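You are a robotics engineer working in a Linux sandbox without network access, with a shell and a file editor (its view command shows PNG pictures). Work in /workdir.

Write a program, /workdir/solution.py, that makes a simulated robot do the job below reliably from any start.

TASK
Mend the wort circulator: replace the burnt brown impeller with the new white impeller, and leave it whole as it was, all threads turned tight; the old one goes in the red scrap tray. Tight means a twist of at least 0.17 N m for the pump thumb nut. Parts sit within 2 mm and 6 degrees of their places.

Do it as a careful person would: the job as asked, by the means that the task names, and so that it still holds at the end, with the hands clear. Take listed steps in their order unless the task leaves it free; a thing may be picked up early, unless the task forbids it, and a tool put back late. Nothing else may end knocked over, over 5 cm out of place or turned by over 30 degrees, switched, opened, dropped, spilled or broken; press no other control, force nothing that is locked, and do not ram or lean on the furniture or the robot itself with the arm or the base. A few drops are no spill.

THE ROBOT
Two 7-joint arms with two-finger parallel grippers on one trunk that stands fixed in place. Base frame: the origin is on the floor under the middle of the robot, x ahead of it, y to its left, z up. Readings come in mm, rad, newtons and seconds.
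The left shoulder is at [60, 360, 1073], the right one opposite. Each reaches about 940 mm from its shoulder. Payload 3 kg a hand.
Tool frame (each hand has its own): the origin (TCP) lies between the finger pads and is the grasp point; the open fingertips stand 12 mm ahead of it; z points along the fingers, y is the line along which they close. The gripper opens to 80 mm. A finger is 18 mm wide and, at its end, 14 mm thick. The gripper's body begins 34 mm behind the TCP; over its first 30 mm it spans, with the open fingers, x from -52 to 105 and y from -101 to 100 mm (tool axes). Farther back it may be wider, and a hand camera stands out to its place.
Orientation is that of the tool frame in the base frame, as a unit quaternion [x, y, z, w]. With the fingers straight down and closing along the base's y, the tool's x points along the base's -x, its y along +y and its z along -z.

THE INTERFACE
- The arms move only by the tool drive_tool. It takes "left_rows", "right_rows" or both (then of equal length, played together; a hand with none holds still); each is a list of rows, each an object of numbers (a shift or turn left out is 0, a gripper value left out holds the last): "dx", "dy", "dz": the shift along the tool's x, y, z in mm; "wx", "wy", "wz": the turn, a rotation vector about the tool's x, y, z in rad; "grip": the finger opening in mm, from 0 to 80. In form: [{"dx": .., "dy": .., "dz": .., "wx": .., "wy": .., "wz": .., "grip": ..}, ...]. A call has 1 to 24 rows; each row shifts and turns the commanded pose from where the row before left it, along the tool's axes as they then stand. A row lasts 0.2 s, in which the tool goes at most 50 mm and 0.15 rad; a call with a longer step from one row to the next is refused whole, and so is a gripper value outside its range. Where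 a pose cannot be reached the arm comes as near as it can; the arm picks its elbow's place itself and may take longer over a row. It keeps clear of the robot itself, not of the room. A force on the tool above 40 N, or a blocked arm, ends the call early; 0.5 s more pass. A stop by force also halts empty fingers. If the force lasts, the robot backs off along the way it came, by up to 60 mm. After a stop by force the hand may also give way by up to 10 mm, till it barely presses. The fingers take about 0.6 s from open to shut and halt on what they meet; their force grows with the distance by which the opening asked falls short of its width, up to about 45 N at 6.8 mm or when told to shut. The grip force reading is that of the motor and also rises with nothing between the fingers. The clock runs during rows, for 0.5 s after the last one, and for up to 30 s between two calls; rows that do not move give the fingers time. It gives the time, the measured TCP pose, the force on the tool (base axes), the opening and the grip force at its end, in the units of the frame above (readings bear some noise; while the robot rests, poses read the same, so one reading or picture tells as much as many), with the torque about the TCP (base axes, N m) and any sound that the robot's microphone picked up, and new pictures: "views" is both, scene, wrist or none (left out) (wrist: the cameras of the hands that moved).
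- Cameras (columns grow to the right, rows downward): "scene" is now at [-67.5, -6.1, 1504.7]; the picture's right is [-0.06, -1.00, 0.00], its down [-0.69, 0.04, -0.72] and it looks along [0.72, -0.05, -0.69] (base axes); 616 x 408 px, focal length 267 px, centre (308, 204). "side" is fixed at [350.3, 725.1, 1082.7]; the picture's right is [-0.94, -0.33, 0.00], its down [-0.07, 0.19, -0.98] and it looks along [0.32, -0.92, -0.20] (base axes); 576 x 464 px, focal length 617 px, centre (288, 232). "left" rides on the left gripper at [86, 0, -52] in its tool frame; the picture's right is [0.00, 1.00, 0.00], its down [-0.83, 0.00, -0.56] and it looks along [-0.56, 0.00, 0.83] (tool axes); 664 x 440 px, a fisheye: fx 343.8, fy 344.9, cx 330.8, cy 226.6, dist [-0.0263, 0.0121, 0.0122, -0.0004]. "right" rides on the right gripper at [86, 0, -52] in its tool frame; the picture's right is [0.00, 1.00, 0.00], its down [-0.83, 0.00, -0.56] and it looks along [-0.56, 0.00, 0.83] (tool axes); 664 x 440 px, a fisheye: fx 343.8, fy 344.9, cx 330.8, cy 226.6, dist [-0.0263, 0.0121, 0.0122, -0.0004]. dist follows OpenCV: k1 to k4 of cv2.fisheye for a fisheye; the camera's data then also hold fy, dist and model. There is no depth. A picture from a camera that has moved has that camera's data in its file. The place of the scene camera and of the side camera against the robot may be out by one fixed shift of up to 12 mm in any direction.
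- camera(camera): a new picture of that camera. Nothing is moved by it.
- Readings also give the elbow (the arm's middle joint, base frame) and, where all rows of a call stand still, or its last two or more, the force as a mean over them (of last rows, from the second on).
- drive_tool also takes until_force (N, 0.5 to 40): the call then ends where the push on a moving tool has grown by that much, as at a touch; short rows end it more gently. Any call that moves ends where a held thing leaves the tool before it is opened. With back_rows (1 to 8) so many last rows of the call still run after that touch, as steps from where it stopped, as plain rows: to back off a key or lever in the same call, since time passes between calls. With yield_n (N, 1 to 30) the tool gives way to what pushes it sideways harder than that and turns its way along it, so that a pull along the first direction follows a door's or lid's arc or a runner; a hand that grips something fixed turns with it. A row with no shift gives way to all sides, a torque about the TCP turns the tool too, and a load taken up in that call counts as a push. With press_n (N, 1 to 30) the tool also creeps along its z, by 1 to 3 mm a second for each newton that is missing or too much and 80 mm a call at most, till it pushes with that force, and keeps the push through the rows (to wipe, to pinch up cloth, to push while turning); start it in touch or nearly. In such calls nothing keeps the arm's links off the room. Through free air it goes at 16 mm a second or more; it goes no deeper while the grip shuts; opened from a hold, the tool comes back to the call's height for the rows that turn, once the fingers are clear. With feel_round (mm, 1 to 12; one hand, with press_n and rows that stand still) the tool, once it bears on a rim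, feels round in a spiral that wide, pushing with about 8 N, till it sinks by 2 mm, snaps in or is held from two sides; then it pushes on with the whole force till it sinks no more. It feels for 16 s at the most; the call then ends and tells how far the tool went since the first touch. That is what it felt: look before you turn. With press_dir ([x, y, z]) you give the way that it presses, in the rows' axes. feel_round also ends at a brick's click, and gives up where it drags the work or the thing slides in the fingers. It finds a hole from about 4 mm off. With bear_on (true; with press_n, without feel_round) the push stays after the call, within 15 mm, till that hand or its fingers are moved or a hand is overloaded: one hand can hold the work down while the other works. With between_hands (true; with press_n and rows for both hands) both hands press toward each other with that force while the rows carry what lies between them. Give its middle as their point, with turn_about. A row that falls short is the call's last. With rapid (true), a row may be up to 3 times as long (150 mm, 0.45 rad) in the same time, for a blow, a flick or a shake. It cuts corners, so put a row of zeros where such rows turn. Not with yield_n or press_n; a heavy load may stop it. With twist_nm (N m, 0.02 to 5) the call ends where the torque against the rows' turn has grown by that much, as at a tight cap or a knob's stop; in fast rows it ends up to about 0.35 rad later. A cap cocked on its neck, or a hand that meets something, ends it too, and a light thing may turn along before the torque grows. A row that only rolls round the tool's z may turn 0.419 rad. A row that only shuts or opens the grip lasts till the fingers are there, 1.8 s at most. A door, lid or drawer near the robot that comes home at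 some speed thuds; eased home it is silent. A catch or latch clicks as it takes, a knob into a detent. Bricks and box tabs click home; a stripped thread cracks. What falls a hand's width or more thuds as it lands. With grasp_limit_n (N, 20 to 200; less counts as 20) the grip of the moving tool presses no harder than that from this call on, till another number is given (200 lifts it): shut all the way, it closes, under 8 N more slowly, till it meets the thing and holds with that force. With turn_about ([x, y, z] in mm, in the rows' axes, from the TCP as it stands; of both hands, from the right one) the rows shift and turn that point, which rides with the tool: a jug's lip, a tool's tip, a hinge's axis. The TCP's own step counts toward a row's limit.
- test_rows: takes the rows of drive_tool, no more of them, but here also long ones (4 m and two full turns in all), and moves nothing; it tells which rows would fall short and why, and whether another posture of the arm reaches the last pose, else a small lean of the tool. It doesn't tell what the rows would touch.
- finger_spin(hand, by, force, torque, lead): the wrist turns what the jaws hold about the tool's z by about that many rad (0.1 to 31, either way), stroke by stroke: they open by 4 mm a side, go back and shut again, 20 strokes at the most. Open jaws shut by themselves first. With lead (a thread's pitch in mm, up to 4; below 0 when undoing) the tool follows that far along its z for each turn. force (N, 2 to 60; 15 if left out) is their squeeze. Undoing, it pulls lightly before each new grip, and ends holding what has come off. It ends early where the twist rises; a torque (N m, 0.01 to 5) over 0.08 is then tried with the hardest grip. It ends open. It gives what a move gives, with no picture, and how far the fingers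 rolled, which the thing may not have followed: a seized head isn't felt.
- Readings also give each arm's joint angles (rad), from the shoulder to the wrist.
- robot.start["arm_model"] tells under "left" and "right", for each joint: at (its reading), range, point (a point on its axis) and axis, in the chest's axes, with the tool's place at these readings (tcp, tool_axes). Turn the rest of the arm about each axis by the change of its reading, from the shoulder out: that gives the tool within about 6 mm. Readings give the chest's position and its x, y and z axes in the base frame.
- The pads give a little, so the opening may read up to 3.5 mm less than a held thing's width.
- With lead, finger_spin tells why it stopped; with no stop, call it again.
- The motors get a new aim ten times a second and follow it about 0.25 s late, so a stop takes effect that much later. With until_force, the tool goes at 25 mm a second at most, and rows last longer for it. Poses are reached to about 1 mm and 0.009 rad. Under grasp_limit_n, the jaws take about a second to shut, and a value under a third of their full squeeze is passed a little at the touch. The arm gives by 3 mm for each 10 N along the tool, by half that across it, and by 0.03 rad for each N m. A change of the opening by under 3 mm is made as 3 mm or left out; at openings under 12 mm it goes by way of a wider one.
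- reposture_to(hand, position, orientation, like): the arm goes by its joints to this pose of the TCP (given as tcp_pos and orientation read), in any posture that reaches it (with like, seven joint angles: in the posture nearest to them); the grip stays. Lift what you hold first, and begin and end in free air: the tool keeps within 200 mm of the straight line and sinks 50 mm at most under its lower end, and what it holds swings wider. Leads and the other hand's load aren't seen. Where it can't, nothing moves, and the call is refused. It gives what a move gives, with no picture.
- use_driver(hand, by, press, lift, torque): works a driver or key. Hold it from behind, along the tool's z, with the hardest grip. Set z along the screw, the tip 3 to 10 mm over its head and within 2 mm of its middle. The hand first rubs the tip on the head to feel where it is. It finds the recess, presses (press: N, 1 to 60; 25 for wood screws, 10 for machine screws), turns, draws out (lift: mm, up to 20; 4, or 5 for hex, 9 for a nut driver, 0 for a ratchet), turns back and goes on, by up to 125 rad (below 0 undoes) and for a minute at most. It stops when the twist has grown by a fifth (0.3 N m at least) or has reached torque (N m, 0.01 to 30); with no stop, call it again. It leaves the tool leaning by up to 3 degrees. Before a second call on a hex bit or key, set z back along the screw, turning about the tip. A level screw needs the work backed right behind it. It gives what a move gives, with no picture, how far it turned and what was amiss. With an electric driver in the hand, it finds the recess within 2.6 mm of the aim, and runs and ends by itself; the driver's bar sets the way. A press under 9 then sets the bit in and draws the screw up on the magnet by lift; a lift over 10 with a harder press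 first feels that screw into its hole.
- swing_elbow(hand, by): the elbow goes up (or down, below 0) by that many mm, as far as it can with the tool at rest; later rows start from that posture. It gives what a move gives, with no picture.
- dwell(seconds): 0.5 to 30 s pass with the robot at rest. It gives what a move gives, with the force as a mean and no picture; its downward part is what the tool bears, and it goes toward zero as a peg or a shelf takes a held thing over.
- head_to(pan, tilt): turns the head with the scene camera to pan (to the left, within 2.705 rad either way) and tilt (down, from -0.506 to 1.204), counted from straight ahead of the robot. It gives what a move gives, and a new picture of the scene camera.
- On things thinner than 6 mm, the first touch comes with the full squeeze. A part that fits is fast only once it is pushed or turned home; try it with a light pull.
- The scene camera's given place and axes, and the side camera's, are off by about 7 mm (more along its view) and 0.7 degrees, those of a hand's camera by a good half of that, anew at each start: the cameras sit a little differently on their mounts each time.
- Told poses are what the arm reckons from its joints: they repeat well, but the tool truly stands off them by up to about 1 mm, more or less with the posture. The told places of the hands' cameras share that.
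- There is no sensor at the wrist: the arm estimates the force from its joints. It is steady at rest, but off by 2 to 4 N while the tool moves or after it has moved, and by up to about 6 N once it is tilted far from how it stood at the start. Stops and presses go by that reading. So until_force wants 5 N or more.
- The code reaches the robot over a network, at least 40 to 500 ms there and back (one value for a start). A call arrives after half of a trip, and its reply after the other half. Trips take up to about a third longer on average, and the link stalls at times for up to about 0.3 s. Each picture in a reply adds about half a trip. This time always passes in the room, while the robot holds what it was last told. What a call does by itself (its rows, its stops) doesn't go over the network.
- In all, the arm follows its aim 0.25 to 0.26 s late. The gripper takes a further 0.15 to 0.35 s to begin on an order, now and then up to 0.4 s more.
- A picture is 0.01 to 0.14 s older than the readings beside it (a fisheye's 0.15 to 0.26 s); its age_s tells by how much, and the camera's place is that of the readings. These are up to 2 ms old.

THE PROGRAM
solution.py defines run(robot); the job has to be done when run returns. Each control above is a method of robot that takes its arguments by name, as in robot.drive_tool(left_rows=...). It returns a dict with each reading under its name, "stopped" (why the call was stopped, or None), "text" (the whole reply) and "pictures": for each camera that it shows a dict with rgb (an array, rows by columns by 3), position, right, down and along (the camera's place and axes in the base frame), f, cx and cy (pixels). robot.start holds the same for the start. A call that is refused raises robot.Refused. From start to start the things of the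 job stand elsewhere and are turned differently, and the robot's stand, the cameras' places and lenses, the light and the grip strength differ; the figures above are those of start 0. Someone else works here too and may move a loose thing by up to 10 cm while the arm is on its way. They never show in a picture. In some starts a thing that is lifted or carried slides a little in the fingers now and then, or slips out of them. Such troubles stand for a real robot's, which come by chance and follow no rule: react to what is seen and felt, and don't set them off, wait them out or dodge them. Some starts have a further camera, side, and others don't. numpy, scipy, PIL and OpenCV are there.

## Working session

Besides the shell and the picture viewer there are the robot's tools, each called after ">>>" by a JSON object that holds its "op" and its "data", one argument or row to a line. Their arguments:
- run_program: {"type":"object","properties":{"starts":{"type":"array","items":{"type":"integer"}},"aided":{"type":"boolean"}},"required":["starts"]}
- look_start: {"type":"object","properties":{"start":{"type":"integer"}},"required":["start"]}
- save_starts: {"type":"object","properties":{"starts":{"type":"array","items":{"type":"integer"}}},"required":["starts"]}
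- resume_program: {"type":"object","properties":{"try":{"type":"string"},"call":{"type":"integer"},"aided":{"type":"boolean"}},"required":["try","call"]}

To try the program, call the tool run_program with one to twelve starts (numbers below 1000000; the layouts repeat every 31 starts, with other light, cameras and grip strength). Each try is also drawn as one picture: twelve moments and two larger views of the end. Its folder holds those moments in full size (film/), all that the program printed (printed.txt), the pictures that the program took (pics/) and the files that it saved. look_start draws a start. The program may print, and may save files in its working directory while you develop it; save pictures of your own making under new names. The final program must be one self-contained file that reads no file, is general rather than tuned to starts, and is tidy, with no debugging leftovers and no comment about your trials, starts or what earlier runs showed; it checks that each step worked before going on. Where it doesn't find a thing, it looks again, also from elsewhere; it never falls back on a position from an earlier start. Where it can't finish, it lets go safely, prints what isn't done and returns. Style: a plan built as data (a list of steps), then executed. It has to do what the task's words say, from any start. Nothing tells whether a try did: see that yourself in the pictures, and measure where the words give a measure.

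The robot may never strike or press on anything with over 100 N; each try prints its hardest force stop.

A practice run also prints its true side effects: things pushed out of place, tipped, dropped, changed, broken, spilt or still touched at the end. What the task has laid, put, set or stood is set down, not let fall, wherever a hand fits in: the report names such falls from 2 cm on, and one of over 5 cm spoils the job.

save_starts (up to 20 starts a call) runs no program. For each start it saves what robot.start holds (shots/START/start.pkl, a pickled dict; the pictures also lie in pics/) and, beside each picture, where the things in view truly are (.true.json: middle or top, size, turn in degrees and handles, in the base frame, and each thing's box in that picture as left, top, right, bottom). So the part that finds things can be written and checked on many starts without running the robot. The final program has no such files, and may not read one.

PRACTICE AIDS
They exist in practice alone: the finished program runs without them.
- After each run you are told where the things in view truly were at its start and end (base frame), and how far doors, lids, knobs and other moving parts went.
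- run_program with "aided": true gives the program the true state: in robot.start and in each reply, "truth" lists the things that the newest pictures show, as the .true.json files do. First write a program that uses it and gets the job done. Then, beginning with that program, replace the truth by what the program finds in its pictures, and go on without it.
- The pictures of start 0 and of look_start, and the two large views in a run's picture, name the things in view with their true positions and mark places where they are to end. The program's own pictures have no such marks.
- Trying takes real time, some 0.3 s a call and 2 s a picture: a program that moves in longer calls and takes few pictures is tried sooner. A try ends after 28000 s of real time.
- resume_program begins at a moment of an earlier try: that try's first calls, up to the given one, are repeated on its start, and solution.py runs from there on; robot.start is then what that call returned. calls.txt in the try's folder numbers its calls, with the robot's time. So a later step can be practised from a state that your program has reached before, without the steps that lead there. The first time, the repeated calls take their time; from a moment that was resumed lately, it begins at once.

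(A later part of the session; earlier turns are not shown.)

```bash
cd /workdir && cat src/60_job.py
```

```text
# ---------------------------------------------------------------- the work

# Where the hand goes to look: x, y, z in the pump's axes, then yaw, lean and roll in degrees.
OVERVIEWS = [(-130, -220, 300), (-130, 40, 300)]
OTHER_OVERVIEWS = [(-90, 230, 250), (-90, 0, 230), (-90, -300, 230)]
CLOSE_LOOKS = [(-50, 0, 215), (-20, 0, 170, 0, -20), (-20, 0, 175, -25), (-20, 10, 175, -55, 0, 12),
               (-20, -10, 175, 55, 0, -12), (-25, -10, 175, 110)]

ATTEMPTS = 10
STROKE = 0.8
STROKE_OPENING = 32.0
STROKE_HEIGHT = 18.5
STROKES_PER_MM = 2 * math.pi / STROKE
TIGHT = 0.25


def strokes(way, count):
    """Rows that turn a thumb nut: shut, turn, open, turn back. A way of 1 tightens, -1 undoes."""
    forth, back = ([{'wz': sign * way * STROKE / 3}] * 3 for sign in (1, -1))
    return [{'grip': 0.0}, *forth, {'grip': STROKE_OPENING}, *back] * count


class Job:
    """The steps of the work. One arm works at a time, while the other rests clear of the table."""

    def __init__(self, robot):
        readings = dict(robot.start)
        self.arms = [Arm(robot, readings, side) for side in ('right', 'left')]
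        self.scene = Scene()
        self.first_views = [arm.view(readings['pictures'][arm.side]) for arm in self.arms]

    # Getting about and looking

    def travel(self, target):
        self.arm.bend_elbow()
        self.arm.move(*self.scene.route(self.arm, target))

    def park(self):
        self.travel(self.arm.rest)

    def arm_choices(self):
        return [(arm, 60 * (arm is not self.arm) + 30 * (not arm.calibrated)) for arm in self.arms]

    def work_with(self, arm):
        if arm is not self.arm:
            self.park()
            self.arm = arm
        if not arm.calibrated:
            self.calibrate([], pump_known=True)

    def look_from(self, x, y, z, yaw=0, lean=0, roll=0):
        """Takes a picture from a pose given in the pump's axes, or from as near to it as the arm reaches."""
        angles = np.radians([-self.arm.outward * yaw, lean, -self.arm.outward * roll])
        self.travel(self.arm.within_reach(self.scene.pump @ shift(x, y, z) @ pointing_down(*angles)))
        return self.arm.look()

    def look_at(self, thing, back, side, height):
        x, y, _ = moved(inverse(self.scene.pump), thing.place())
        return self.look_from(min(x - back, -20), y + side, height)

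    def calibrate(self, views, pump_known):
        """Learns where the camera sits on the hand, and with it where the pump is, from pictures all round."""
        arm, scene = self.arm, self.scene
        shape = WHOLE_PUMP if scene.over_pump(scene.things['head'].pose) else PUMP
        for pose in CLOSE_LOOKS:
            views.append(self.look_from(*pose))
            if not pump_known and pose is CLOSE_LOOKS[0]:
                share, pump = pump_in(views[-1])
                scene.set_pump(pump if share > SURE else scene.pump)
            arm.mount, pump = bundle(views, shape, arm.mount, scene.pump, 0.02 if pump_known else 8)
            if not pump_known:
                scene.set_pump(pump)
        for view in views:
            view.camera = view.tool @ arm.mount
        if np.median([view.agreement(shape, scene.pump)[0] for view in views]) < SURE:
            raise Mishap(f'the pictures of the {arm.side} hand do not agree on where the pump is')
        arm.calibrated = True

    def find(self, thing):
        """Looks for the thing where it was, then round about, then all over the table."""
        scene = self.scene
        if thing.pose is not None:
            near, first = thing.place(), self.arm.look()
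            if scene.confirm(thing, [first]):
                return scene.review(first, thing, self.arm.load)
            views = [self.look_at(thing, 50, 0, 185)]
            if scene.confirm(thing, views):
                return
            views += [self.look_at(thing, 90, 50, 220), first]
            if scene.seek(thing, views, near, 150) or (not thing.dropped and scene.confirm(thing, views, FAINT)):
                return
        for places in (OVERVIEWS, OTHER_OVERVIEWS):
            if scene.seek(thing, [self.look_from(*place) for place in places], scene.pump[:3, 3], 480):
                return
        raise Trouble(f'the {thing.name} is nowhere to be seen')

    # Handling things

    def stages(self, thing, goal):
        """The goal, then places on the table at which to right the thing, grip it anew or change hands."""
        now = thing.nearest_lie()
        lies = [lie for lie in thing.lies if lie[0] < now[0] - 40] + [now]
        direct = [] if goal.tight_fit and (self.arm.skewed or tilt_of(thing.pose) > 0.5) else [goal]
        return direct + [OnTable(self.scene, thing, self.arms, goal.point, lie) for lie in lies]

    def take(self, thing, goal):
        """Goes to the thing and takes hold of it, unless it turns out to lie otherwise than was thought."""
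        plans = (plan_pick(self.scene, self.arm_choices(), thing, stage) for stage in self.stages(thing, goal))
        plan = next(filter(None, plans), None) or plan_pinch(self.scene, self.arm_choices(), thing)
        if plan is None:
            self.find(thing)
            raise Mishap(f'no hand can get at the {thing.name}')
        arm, stance, grip, width, opening = plan
        self.work_with(arm)
        thing.pose = stance
        arm.open_to(opening)
        self.travel(backed(stance @ grip, HOVER))
        self.find(thing)
        if gap(stance, thing.pose) < 6 and np.linalg.norm(rotation_between(stance, thing.pose)) < 0.2:
            self.reach_for(thing.pose @ grip, thing)
            arm.grasp(thing, grip, width)
            if arm.skewed:
                self.lift(thing)
                self.lay_aside(thing)

    def lift(self, thing):
        """Draws the held thing gently off the table, or up until it is clear of the pump."""
        clear = (self.scene.pump @ thing.seat)[2, 3] + thing.entry + 8 - thing.pose[2, 3]
        if self.arm.feel_upward(max(clear, 4) if self.scene.over_pump(thing.pose) else 8, 4, force=30):
            self.arm.let_go()
            raise Mishap(f'the {thing.name} does not come away')

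    def reach_for(self, tool, thing):
        self.travel(backed(tool, HOVER))
        self.arm.steady_at(backed(tool, HOVER))
        if self.arm.feel_toward(backed(self.arm.aim, -HOVER), 5):
            self.arm.move(backed(tool, HOVER))
            raise Mishap(f'the fingers met something on their way to the {thing.name}')
        self.arm.steady_at(tool)

    def carry(self, thing, stages):
        """Brings the held thing over the first of these goals that the hand can serve. Gives it and the pose."""
        arm, scene, opening = self.arm, self.scene, self.arm.width + FINGER_ROOM
        self.lift(thing)
        for _ in range(4):
            options = ((stage, best_pose(scene, arm, thing, inverse(arm.hold), opening, *stage.offers())[1])
                       for stage in stages)
            goal, pose = next((option for option in options if option[1] is not None), (None, None))
            if goal is None:
                self.lay_aside(thing)
                raise Mishap(f'no place suits the {thing.name} as it is held')
            self.travel(raised(pose @ inverse(arm.hold), goal.lead))
            for landmark in goal.landmarks:
                self.find(landmark)
            self.travel(raised(pose @ inverse(arm.hold), goal.lead))
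            view = arm.look()
            scene.fit_load(arm, view)
            scene.review(view, thing)
            if goal.tight_fit and arm.skewed:
                raise Mishap(f'the {thing.name} has swung in the fingers')
            cost, _ = best_pose(scene, arm, thing, inverse(arm.hold), opening, pose[None], 0.0)
            if goal.met(pose) and cost < math.inf:
                return goal, scene.pump_as_seen(view) @ inverse(scene.pump) @ pose if goal.tight_fit else pose
        raise Mishap(f'the place for the {thing.name} does not stay clear')

    def set_down(self, thing, goal, pose):
        arm = self.arm
        above = raised(pose @ inverse(arm.hold), goal.lead)
        arm.move(above)
        arm.steady_at(above)

        def short():
            return thing.pose[2, 3] - pose[2, 3] > goal.slack + 1.5

        arm.feel_upward(-goal.lead - 7, 2.5)
        if short() and goal.tight_fit:
            arm.drive([{}, {}], press_n=10, feel_round=4, press_dir=[float(part) for part in -arm.aim[2, :3]])
        if short() and not arm.skewed:
            arm.skewed = True
            raise Mishap(f'the {thing.name} does not go down into its place')
        arm.let_go()
        thing.dropped = short() or thing.off_balance(thing.nearest_lie()) > 5
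        thing.pose = raised(pose, np.clip(thing.pose[2, 3] - pose[2, 3], 0, goal.slack) if goal.tight_fit else 0)
        arm.move(backed(arm.aim, HOVER))

    def lay_aside(self, thing):
        """Lowers the held thing, just as it hangs, onto a free spot of the table, to be taken up anew."""
        arm, scene = self.arm, self.scene
        hand, solids = hand_shape(80, whole=True), scene.solids(thing)
        low = raised(arm.aim, -min(scene.height(hand, arm.aim), scene.height(thing.shape, thing.pose)))
        poses, costs = OnTable(scene, thing, [arm], thing.place()).offers()
        for pose in poses[np.argsort(costs)]:
            tool = shift(*(moved(pose, thing.middle) - thing.place())[:2]) @ low
            if (arm.strain(tool) < math.inf and scene.room(hand, tool, solids) > 10
                    and scene.clutter_room(hand, tool) > 0):
                break
        else:
            raise Trouble(f'there is no room to put down the {thing.name}')
        self.travel(raised(tool, Goal.lead))
        arm.feel_upward(-Goal.lead - 10, 3)
        arm.let_go()
        thing.dropped = True
        arm.move(backed(arm.aim, HOVER))

    def go_to_nut(self, nut, way):
        """Puts the open fingers round the nut, where they pass the head, and gives the strokes' first pose."""
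        over_stud = self.scene.pump @ nut.seat @ shift(0, math.copysign(0.6, nut.seat[1, 3]), STROKE_HEIGHT)
        ends = [(arm, extra, np.array([over_stud @ pointing_down(yaw + sign * way * STROKE / 2) for sign in (1, -1)]))
                for arm, extra in self.arm_choices() for yaw in (math.pi / 2, -math.pi / 2)]
        arm, _, (start, _) = min(ends, key=lambda option: option[1] + option[0].strain(option[2]).max())
        self.work_with(arm)
        arm.open_to(STROKE_OPENING)
        self.travel(raised(start, HOVER))
        start = self.scene.pump_as_seen(arm.look()) @ inverse(self.scene.pump) @ start
        self.reach_for(start, nut)
        return start

    def turn_nut(self, start, way, count, **options):
        """Makes strokes, and tells whether they were stopped. The hand ends open at their first pose."""
        stopped = self.arm.drive(strokes(way, count), **options)
        if stopped:
            self.arm.open_to(STROKE_OPENING)
            self.arm.move(start)
            self.arm.steady_at(start)
        return bool(stopped)

    # The steps of the plan

    def find_pump(self):
        def views():
            yield from self.first_views
            for arm, yaw, lean in itertools.product(self.arms, (0, -0.7, 0.7), (0, -0.4)):
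                arm.move(shift(*arm.rest[:3, 3]) @ pointing_down(yaw, lean))
                yield arm.look()

        pump = next((pose for share, pose in map(pump_in, views()) if share > SURE), None)
        if pump is None:
            raise Trouble('the pump is nowhere to be seen')
        self.scene.set_pump(pump)
        self.arms[1].move(self.arms[1].rest)

    def survey(self):
        scene = self.scene
        self.arm.open_to(80)
        overviews = [self.look_from(*place) for place in OVERVIEWS]
        views = []
        self.calibrate(views, pump_known=False)
        for view in overviews:
            view.camera = view.tool @ self.arm.mount
        views = overviews + views
        for thing in (scene.things['tray'], scene.things['new impeller']):
            scene.table = Table(scene.pump, views, scene.solids())
            if not scene.seek(thing, views[:3], scene.pump[:3, 3], 480):
                self.find(thing)
        scene.table = Table(scene.pump, views, scene.solids())

    def unscrew(self, name):
        """Turns the nut until a light pull lifts it, and keeps hold of it."""
        nut = self.scene.things[name]
        if nut.dropped:
            self.find(nut)
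            if not self.scene.near_seat(nut, nut.pose):
                return
        start, (_, grip, width) = self.go_to_nut(nut, -1), grips(nut)[0]
        self.turn_nut(start, -1, round(THREAD_LENGTH * STROKES_PER_MM))
        for _ in range(20):
            self.turn_nut(start, -1, 3)
            self.arm.move(raised(start, THREAD_LENGTH + grip[2, 3] - STROKE_HEIGHT))
            nut.pose = self.arm.aim @ inverse(grip)
            self.arm.grasp(nut, grip, width)
            if not self.arm.feel_upward(6, 1, force=8):
                return
            self.arm.open_to(STROKE_OPENING)
            self.arm.move(start)
        raise Trouble(f'the {name} does not come off its thread')

    def bring(self, name, kind):
        """Moves the thing until it is seen to be at its goal."""
        thing = self.scene.things[name]
        goal = kind(self.scene, thing, self.arms)
        for _ in range(3 * ATTEMPTS):
            if self.arm.load:
                self.set_down(thing, *self.carry(thing, self.stages(thing, goal)))
                continue
            if thing.dropped or goal.met(thing.pose):
                self.find(thing)
            if goal.met(thing.pose):
                return
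            self.take(thing, goal)
        raise Trouble(f'the {name} does not stay in its place')

    def tighten(self, name):
        """Turns the nut until its twist stops the hand six times running, with strokes in which the fingers slip."""
        nut = self.scene.things[name]
        start = self.go_to_nut(nut, 1)
        stops = 0
        for _ in range(60):
            stops = stops + 1 if self.turn_nut(start, 1, 1 if stops else 3, twist_nm=TIGHT) else 0
            if stops in (3, 6):
                self.turn_nut(start, 1, 6)
            if stops == 6:
                break
        self.arm.move(raised(start, HOVER))
        view = self.look_at(nut, 30, 0, 165)
        height = self.scene.height_on_seat(nut, view)
        if stops < 6 or height > 1:
            self.bring(name, OnPump)
            raise Mishap(f'the {name} is not yet tight on the head')

    def check_pump(self):
        view = self.look_from(-30, 0, 175)
        for name in ('head', 'right nut', 'left nut'):
            if self.scene.height_on_seat(self.scene.things[name], view) > 1.5:
                raise Trouble(f'the {name} does not sit in its place')

    # Running them

    def do(self, step):
        for attempts_left in reversed(range(ATTEMPTS)):
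            try:
                return step.action(self, *step.arguments)
            except Mishap as mishap:
                print(f'{step.title}: {mishap}')
                if not attempts_left:
                    raise

    def give_up(self):
        """Sets down what is held and takes the hand away, as far as that can be done."""
        arm, thing = self.arm, self.arm.load
        if thing:
                self.set_down(thing, *self.carry(thing, self.stages(thing, OnTable(self.scene, thing, self.arms))))
            if arm.load:
                arm.feel_upward(-self.scene.height(thing.shape, thing.pose) - 5, 3)
            arm.let_go()
            if self.scene.pump is not None:
                self.park()


def step(title, action, *arguments):
    return types.SimpleNamespace(title=title, action=action, arguments=arguments)


PLAN = [
    step('find the pump', Job.find_pump),
    step('look over the table', Job.survey),
    step('unscrew the right nut', Job.unscrew, 'right nut'),
    step('set the right nut aside', Job.bring, 'right nut', OnTable),
    step('unscrew the left nut', Job.unscrew, 'left nut'),
    step('set the left nut aside', Job.bring, 'left nut', OnTable),
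    step('set the head aside', Job.bring, 'head', OnTable),
    step('put the old impeller in the tray', Job.bring, 'old impeller', InTray),
    step('fit the new impeller', Job.bring, 'new impeller', OnPump),
    step('put the head back', Job.bring, 'head', OnPump),
    step('put the right nut on its stud', Job.bring, 'right nut', OnPump),
    step('put the left nut on its stud', Job.bring, 'left nut', OnPump),
    step('tighten the right nut', Job.tighten, 'right nut'),
    step('tighten the left nut', Job.tighten, 'left nut'),
    step('see that the pump is whole', Job.check_pump),
    step('see that the old impeller is in the tray', Job.bring, 'old impeller', InTray),
    step('take the hands away', Job.park),
]


def run(robot):
    job = Job(robot)
    for number, current in enumerate(PLAN):
        try:
            job.do(current)
        except Exception as trouble:
            job.give_up()
            print(f'Stopped: {trouble}. Not done:', '; '.join(left.title for left in PLAN[number:]))
            return
    print('Done: the new impeller is in, the pump is whole and tight, and the old impeller is in the tray.')
```

```bash
cd /workdir && cat src/10_geometry.py src/20_things.py
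```

```text
"""Mends the wort circulator: nuts and head off, impeller changed, head and nuts on again.

Lengths are in mm and angles in rad. A pose is a 4 x 4 matrix, in the base frame unless said
otherwise. Parts are found by fitting the edges of simple solid models to the hand cameras' pictures.
"""
import contextlib
import functools
import itertools
import math
import types

import cv2
import numpy as np
from scipy.spatial import ConvexHull
from scipy.spatial.transform import Rotation


class Trouble(Exception):
    """A step cannot be finished."""


class Mishap(Trouble):
    """Something went wrong that another attempt may put right."""


# ---------------------------------------------------------------- geometry

def shift(x=0.0, y=0.0, z=0.0):
    pose = np.eye(4)
    pose[:3, 3] = x, y, z
    return pose


def turn(x=0.0, y=0.0, z=0.0):
    """The pose that turns by this rotation vector."""
    pose = np.eye(4)
    pose[:3, :3] = cv2.Rodrigues(np.array([x, y, z], float))[0]
    return pose


def nudge(six):
    return shift(*six[:3]) @ turn(*six[3:])


def about(point, change):
    """The same change, with its turn made about a point."""
    return shift(*point) @ change @ shift(*-np.asarray(point))


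def inverse(pose):
    back = np.eye(4)
    back[:3, :3] = pose[:3, :3].T
    back[:3, 3] = -pose[:3, :3].T @ pose[:3, 3]
    return back


def moved(pose, points):
    return np.asarray(points, float) @ pose[:3, :3].T + pose[:3, 3]


def rotation_between(a, b):
    """The rotation vector, in the axes of pose a, that turns it into pose b."""
    return Rotation.from_matrix(a[:3, :3].T @ b[:3, :3]).as_rotvec()


def gap(a, b):
    return float(np.linalg.norm(a[:3, 3] - b[:3, 3]))


def flat_gap(a, b):
    return float(np.linalg.norm(a[:2, 3] - b[:2, 3]))


def yaw_of(pose):
    return math.atan2(pose[1, 0], pose[0, 0])


def tilt_of(pose):
    return math.acos(np.clip(pose[2, 2], -1, 1))


def wrapped(angle):
    return (angle + math.pi) % (2 * math.pi) - math.pi


# ---------------------------------------------------------------- solids and their edges

EDGE_STEP = 1.5
SKIN = 0.35


def spaced(low, high, step):
    return np.linspace(low, high, math.ceil((high - low) / step) + 1)


def line_samples(a, b):
    a, b = np.array(a, float), np.array(b, float)
    length = np.linalg.norm(b - a)
    count = max(1, int(length / EDGE_STEP))
    points = a + np.outer((np.arange(count) + 0.5) / count, b - a)
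    return np.hstack([points, np.tile((b - a) / length, (count, 1))])


def circle_samples(radius, z):
    count = max(16, int(2 * math.pi * radius / EDGE_STEP))
    angle = (np.arange(count) + 0.5) * 2 * math.pi / count
    cos, sin = np.cos(angle), np.sin(angle)
    return np.column_stack([radius * cos, radius * sin, np.full(count, z), -sin, cos, np.zeros(count)])


def span(start, ray, low, high):
    """The stretch of each ray, as multiples of it, that lies between two bounds."""
    ray = np.where(np.abs(ray) < 1e-9, 1e-9, ray)
    a, b = (low - start) / ray, (high - start) / ray
    return np.minimum(a, b), np.maximum(a, b)


def box_hides(points, eye, low, high):
    near, far = span(points, eye - points, low, high)
    return np.maximum(near.max(1), 0) < np.minimum(far.min(1), 1)


def box_distance(points, low, high):
    out = np.maximum(low - points, points - high)
    return np.linalg.norm(np.maximum(out, 0), axis=1) + np.minimum(out.max(1), 0)


class Rod:
    """A cylinder along the z of its place.

    `shows` names the edges to look for (foot, top, sides), `stops` what it is in the way of.
    """

    def __init__(self, radius, foot, top, shows='foot top sides', place=np.eye(4), stops='hand eye'):
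        self.radius, self.foot, self.top = radius, foot, top
        self.shows, self.place, self.stops = shows, place, stops
        self.rims = [circle_samples(radius, z) for name, z in (('foot', foot), ('top', top)) if name in shows]

    def edges(self, eye):
        away = math.hypot(eye[0], eye[1])
        if 'sides' not in self.shows or away <= self.radius:
            return self.rims
        angles = math.atan2(eye[1], eye[0]) + np.array([-1, 1]) * math.acos(self.radius / away)
        return self.rims + [line_samples((x, y, self.foot), (x, y, self.top))
                            for x, y in self.radius * np.column_stack([np.cos(angles), np.sin(angles)])]

    def hides(self, points, eye):
        ray = eye - points
        a = (ray[:, :2] ** 2).sum(1) + 1e-9
        b = (ray[:, :2] * points[:, :2]).sum(1)
        square = b * b - a * ((points[:, :2] ** 2).sum(1) - (self.radius - SKIN) ** 2)
        root = np.sqrt(np.maximum(square, 0))
        near, far = span(points[:, 2], ray[:, 2], self.foot + SKIN, self.top - SKIN)
        near, far = np.maximum(near, (-b - root) / a), np.minimum(far, (-b + root) / a)
        return (square > 0) & (np.maximum(near, 0) < np.minimum(far, 1))

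    def surface(self):
        angles = np.linspace(0, 2 * math.pi, 24 if self.radius > 15 else 8, endpoint=False)
        rim = self.radius * np.column_stack([np.cos(angles), np.sin(angles)])
        return np.array([(*spot, z) for z in spaced(self.foot, self.top, max(16, self.radius)) for spot in rim])

    def distance(self, points):
        out = np.hypot(points[:, 0], points[:, 1]) - self.radius
        up = np.maximum(self.foot - points[:, 2], points[:, 2] - self.top)
        return np.hypot(np.maximum(out, 0), np.maximum(up, 0)) + np.minimum(np.maximum(out, up), 0)


class Slab:
    """A box in the axes of its place. Its edges to look for are its outline and those of its top."""

    def __init__(self, xs, ys, zs, shows='outline top', place=np.eye(4), stops='hand eye'):
        self.bounds = np.sort(np.array([xs, ys, zs], float), axis=1)
        self.low, self.high = self.bounds.T
        self.shows, self.place, self.stops, self.lines = shows, place, stops, []
        for axes in itertools.combinations(range(3), 2) if shows else ():
            for ends in itertools.product((0, 1), repeat=2):
                start, stop = self.low.copy(), self.high.copy()
                start[list(axes)] = stop[list(axes)] = self.bounds[axes, ends]
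                self.lines.append((list(zip(axes, ends)), line_samples(start, stop)))

    def edges(self, eye):
        facing = np.column_stack([eye < self.low, eye > self.high])
        return [line for faces, line in self.lines
                if facing[faces[0]] != facing[faces[1]] or ('top' in self.shows and (2, 1) in faces)]

    def hides(self, points, eye):
        return box_hides(points, eye, self.low + SKIN, self.high - SKIN)

    def surface(self):
        grid = np.array(list(itertools.product(*(spaced(*bound, 12) for bound in self.bounds))))
        return grid[self.distance(grid) > -0.01]

    def distance(self, points):
        return box_distance(points, self.low, self.high)


def ring(radius, z, place=np.eye(4)):
    """A circle drawn on a face, such as the mouth of a hole."""
    return Rod(radius, z, z, 'top', place, stops='')


class Shape:
    """A thing made of rods and slabs. All points and eyes are given in its own axes."""

    def __init__(self, *pieces):
        self.pieces = [(piece, inverse(piece.place)) for piece in pieces]
        self.solids = [(piece, back) for piece, back in self.pieces if 'hand' in piece.stops]
        points = np.vstack([moved(piece.place, piece.surface()) for piece, _ in self.solids])
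        self.low, self.high = points.min(0), points.max(0)
        self.points = points[self.distance(points) > -1]

    def outline(self, eye):
        """Points and directions of the edges that can be seen from the eye."""
        found = np.vstack([np.hstack([moved(piece.place, edge[:, :3]), edge[:, 3:] @ piece.place[:3, :3].T])
                           for piece, back in self.pieces for edge in piece.edges(moved(back, eye))])
        return found[~self.hides(found[:, :3], eye)]

    def hides(self, points, eye):
        hidden = box_hides(points, eye, self.low, self.high)
        if hidden.any():
            hidden[hidden] = np.any([piece.hides(moved(back, points[hidden]), moved(back, eye))
                                     for piece, back in self.pieces if 'eye' in piece.stops], axis=0)
        return hidden

    def distance(self, points):
        """How far the points are from the shape: exact up to 30 mm, a lower bound beyond."""
        far = box_distance(points, self.low, self.high)
        near = far < 30
        if near.any():
            far[near] = np.min([piece.distance(moved(back, points[near])) for piece, back in self.solids], axis=0)
        return far


# ---------------------------------------------------------------- the things
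# Each has its origin in the middle of its foot. The pump's outlet points along -x.

STUD_Y = 52.0
DECK = 66.0
NUT_SEAT = 72.0
THREAD_LENGTH = 6.0
TRAY_FLOOR = 4.0


def pump_pieces():
    return [Slab((-50, 50), (-55, 55), (0, 3.5), 'outline'),
            Slab((-12, 12), (-77, 77), (0, 3), 'outline'),
            Rod(40.7, 0, 34.2, 'top'),
            Rod(35.5, 34.2, DECK, 'foot sides'),
            Slab((-12.4, 12.4), (-64.8, 64.8), (56.7, DECK - 0.5), 'outline'),
            ring(30.2, DECK + 0.4), ring(32.8, DECK + 0.4),
            *(Rod(3, DECK - 1, 91, 'sides', shift(y=y)) for y in (-STUD_Y, STUD_Y))]


def head_pieces(place=np.eye(4)):
    outlet = place @ shift(z=10.6) @ turn(y=-math.pi / 2)
    return [Rod(36, 0, 18.8, place=place),
            Slab((-13, 13), (-64.8, 64.8), (0.4, 5.8), place=place),
            *(ring(3.8, z, place @ shift(y=y)) for y in (-STUD_Y, STUD_Y) for z in (0, 5.8)), ring(29.5, 0, place),
            Rod(15.5, 0, 24, '', place),
            Rod(13.5, 18.8, 52, 'top sides', place), ring(9.7, 52, place),
            Rod(7, 30, 63.8, 'top sides', outlet), ring(4, 63.8, outlet)]


def nut_pieces(place=np.eye(4)):
    return [Rod(11.6, 5, 16, place=place), Rod(8, 0, 5.5, 'foot', place), ring(3.2, 16, place), ring(3.2, 0, place)]


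@functools.lru_cache(None)
def hand_shape(opening, whole=False):
    """The gripper in the tool's axes: what hides things from its camera, or the whole of it."""
    tip = 12 if whole else 10
    pieces = [Slab((-32, 32), (-101, 101), (-46, -34), '')]
    for side in (turn(), turn(z=math.pi)):
        pad = side @ shift(y=opening / 2)
        pieces += [Slab((-9, 9), (0, 14), (-9, tip), '', pad),
                   Slab((-10, 10), (-9, 1), (-38, 0), '', pad @ shift(y=14, z=-1) @ turn(x=0.62))]
    if whole:
        pieces += [Slab((-52, -32), (-45, 45), (-55, -44), ''), Slab((32, 85), (-22, 22), (-49, -38), ''),
                   Slab((85, 106), (-22, 22), (-96, -52), ''), Rod(75, -230, -100, ''),
                   Slab((-32, 32), (-101, 101), (-100, -99), '')]
    return Shape(*pieces)


@functools.lru_cache(None)
def hand_corners(opening):
    points = hand_shape(opening, whole=True).points
    return points[ConvexHull(points).vertices]


PUMP = Shape(*pump_pieces())
HEAD = Shape(*head_pieces())
NUT = Shape(*nut_pieces())
WHOLE_PUMP = Shape(*pump_pieces(), *head_pieces(shift(z=DECK)),
                   *nut_pieces(shift(0, STUD_Y, NUT_SEAT)), *nut_pieces(shift(0, -STUD_Y, NUT_SEAT)))
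IMPELLER = Shape(Rod(16, 0, 31.5, 'foot sides'), Rod(26.8, 31.5, 33.5), Rod(25.5, 33.5, 40.6, '', stops='hand'),
                 Rod(8, 33.5, 56, 'top sides'), ring(3.5, 56))
TRAY = Shape(Slab((-54, 54), (-64, 64), (0, 29), 'outline', stops=''),
             Slab((-52, 52), (-62, 62), (0, TRAY_FLOOR), ''),
             *(Slab((-53, 53), (side * 60, side * 64), (0, 29), '') for side in (-1, 1)),
             *(Slab((side * 50, side * 54), (-63, 63), (0, 29), '') for side in (-1, 1)))

# Bounds on green over red and on blue over red, with the picture's own cast taken out.
TINTS = {'yellow': ((0.65, 1.1), (0.0, 0.58)), 'brown': ((0.5, 0.95), (0.3, 0.84)),
         'red': ((0.0, 0.55), (0.0, 0.55)), 'plain': ((0.87, 1.35), (0.8, 1.4))}


UPRIGHT = 0, 0


class Thing:
    """A loose thing, and where it is believed to be.

    middle: height of its middle on its axis. lies: the ways in which it can lie, each a tilt and the
    side that is then down, in degrees. sways: how many degrees off balance it may be let go.
    holds: groups of places where the fingers can take it, the best first. period: the turn about its
    axis after which it looks the same, or 0 if it is round. seat: its pose on the pump.
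    entry: how far above its seat it first meets the pump.
    """

    def __init__(self, name, shape, tint, middle, lies=(), sways=(), holds=(), period=0.0, seat=None, entry=0.0):
        self.name, self.shape, self.tint, self.middle = name, shape, tint, np.array([0, 0, middle], float)
        self.lies, self.sways, self.holds = (UPRIGHT, *lies), sways, holds
        self.period, self.seat, self.entry = period, seat, entry
        self.core = self.middle + 0.7 * (shape.points[::len(shape.points) // 20] - self.middle)
        self.pose, self.dropped = None, False

    def place(self):
        return moved(self.pose, self.middle)

    def off_balance(self, lie):
        """By how many degrees it is from lying so."""
        if self.period:
            return math.degrees(math.acos(np.clip(lying(*lie)[2, :3] @ self.pose[2, :3], -1, 1)))
        return abs(math.degrees(tilt_of(self.pose)) - lie[0])

    def nearest_lie(self):
        return min(self.lies, key=self.off_balance)

    def resting(self, turned):
        """Its pose when it is turned so and rests on the plane z = 0, with its middle over the origin."""
        pose = turned @ shift(*-self.middle)
        return shift(z=-moved(pose, self.shape.points)[:, 2].min()) @ pose

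    def rests(self, lie):
        """Its poses when it lies so on that plane, in steps of turn."""
        period = 2 * math.pi if lie[0] % 180 else self.period
        step = 7 / self.shape.high[:2].max()
        return [turn(z=yaw) @ self.resting(lying(*lie)) for yaw in np.arange(0, period or step, step)]

    def askew(self):
        """Its poses when it is propped on something, with its middle at the origin.

        A round thing may point any way. Another is taken to have tipped from where it was last known.
        """
        step = max(7 / self.shape.high[:2].max(), 0.2)
        tilts = spaced(0, 0.8 if self.period else math.pi, step)
        tips = [turn(tilt * math.cos(side), tilt * math.sin(side)) for tilt in tilts
                for side in spaced(0, 2 * math.pi, step / (math.sin(tilt) + 1e-6))[1:]]
        yaws = yaw_of(self.pose) + step * np.arange(-3, 4) if self.period else [0]
        return [tip @ turn(z=yaw) @ shift(*-self.middle) for tip in tips for yaw in yaws]


def lying(tilt, side):
    return turn(y=math.radians(tilt)) @ turn(z=-math.radians(side))


def across(width, spots, spins=(0,)):
    """Holds across a thing. A hold is a pose whose y axis joins the pads, and the width there."""
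    return [(shift(*spot) @ turn(z=math.radians(spin)), width) for spot in spots for spin in spins]


def end_to_end(length):
    return [(shift(z=length / 2) @ turn(x=sign * math.pi / 2), length) for sign in (1, -1)]


def thumb_nut(name, y):
    return Thing(name, NUT, 'yellow', 10.5, [(54, 0), (90, 0), (180, 0)], (10, 20),
                 [across(23.2, [(0, 0, 10.5)]), across(23.2, [(0, 0, 7.5)]) + end_to_end(16)],
                 seat=shift(0, y, NUT_SEAT), entry=19)


def impeller(name, tint):
    return Thing(name, IMPELLER, tint, 32, [(72, 0), (139, 0), (180, 0)], (7, 14),
                 [across(16, [(0, 0, 52)]), across(32, [(0, 0, 14)]), end_to_end(56)], seat=shift(z=36), entry=33)


def pump_head():
    holds = [across(27, [(0, 0, 37.5)], range(0, 360, 15)), across(14, [(-54, 0, 10.6)], (0, 180)),
             across(26, [(0, -55, 3), (0, 55, 3)], (90, -90))]
    return Thing('head', HEAD, 'plain', 5, [(124, 26), (124, -26), (133, 133), (133, -133), (180, 0)], (15, 30, 45),
                 holds, 2 * math.pi, seat=shift(z=DECK), entry=25)


def all_things():
    things = [thumb_nut('right nut', -STUD_Y), thumb_nut('left nut', STUD_Y), pump_head(),
              impeller('old impeller', 'brown'), impeller('new impeller', 'plain'),
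              Thing('tray', TRAY, 'red', 2, period=math.pi)]
    return {thing.name: thing for thing in things}
```

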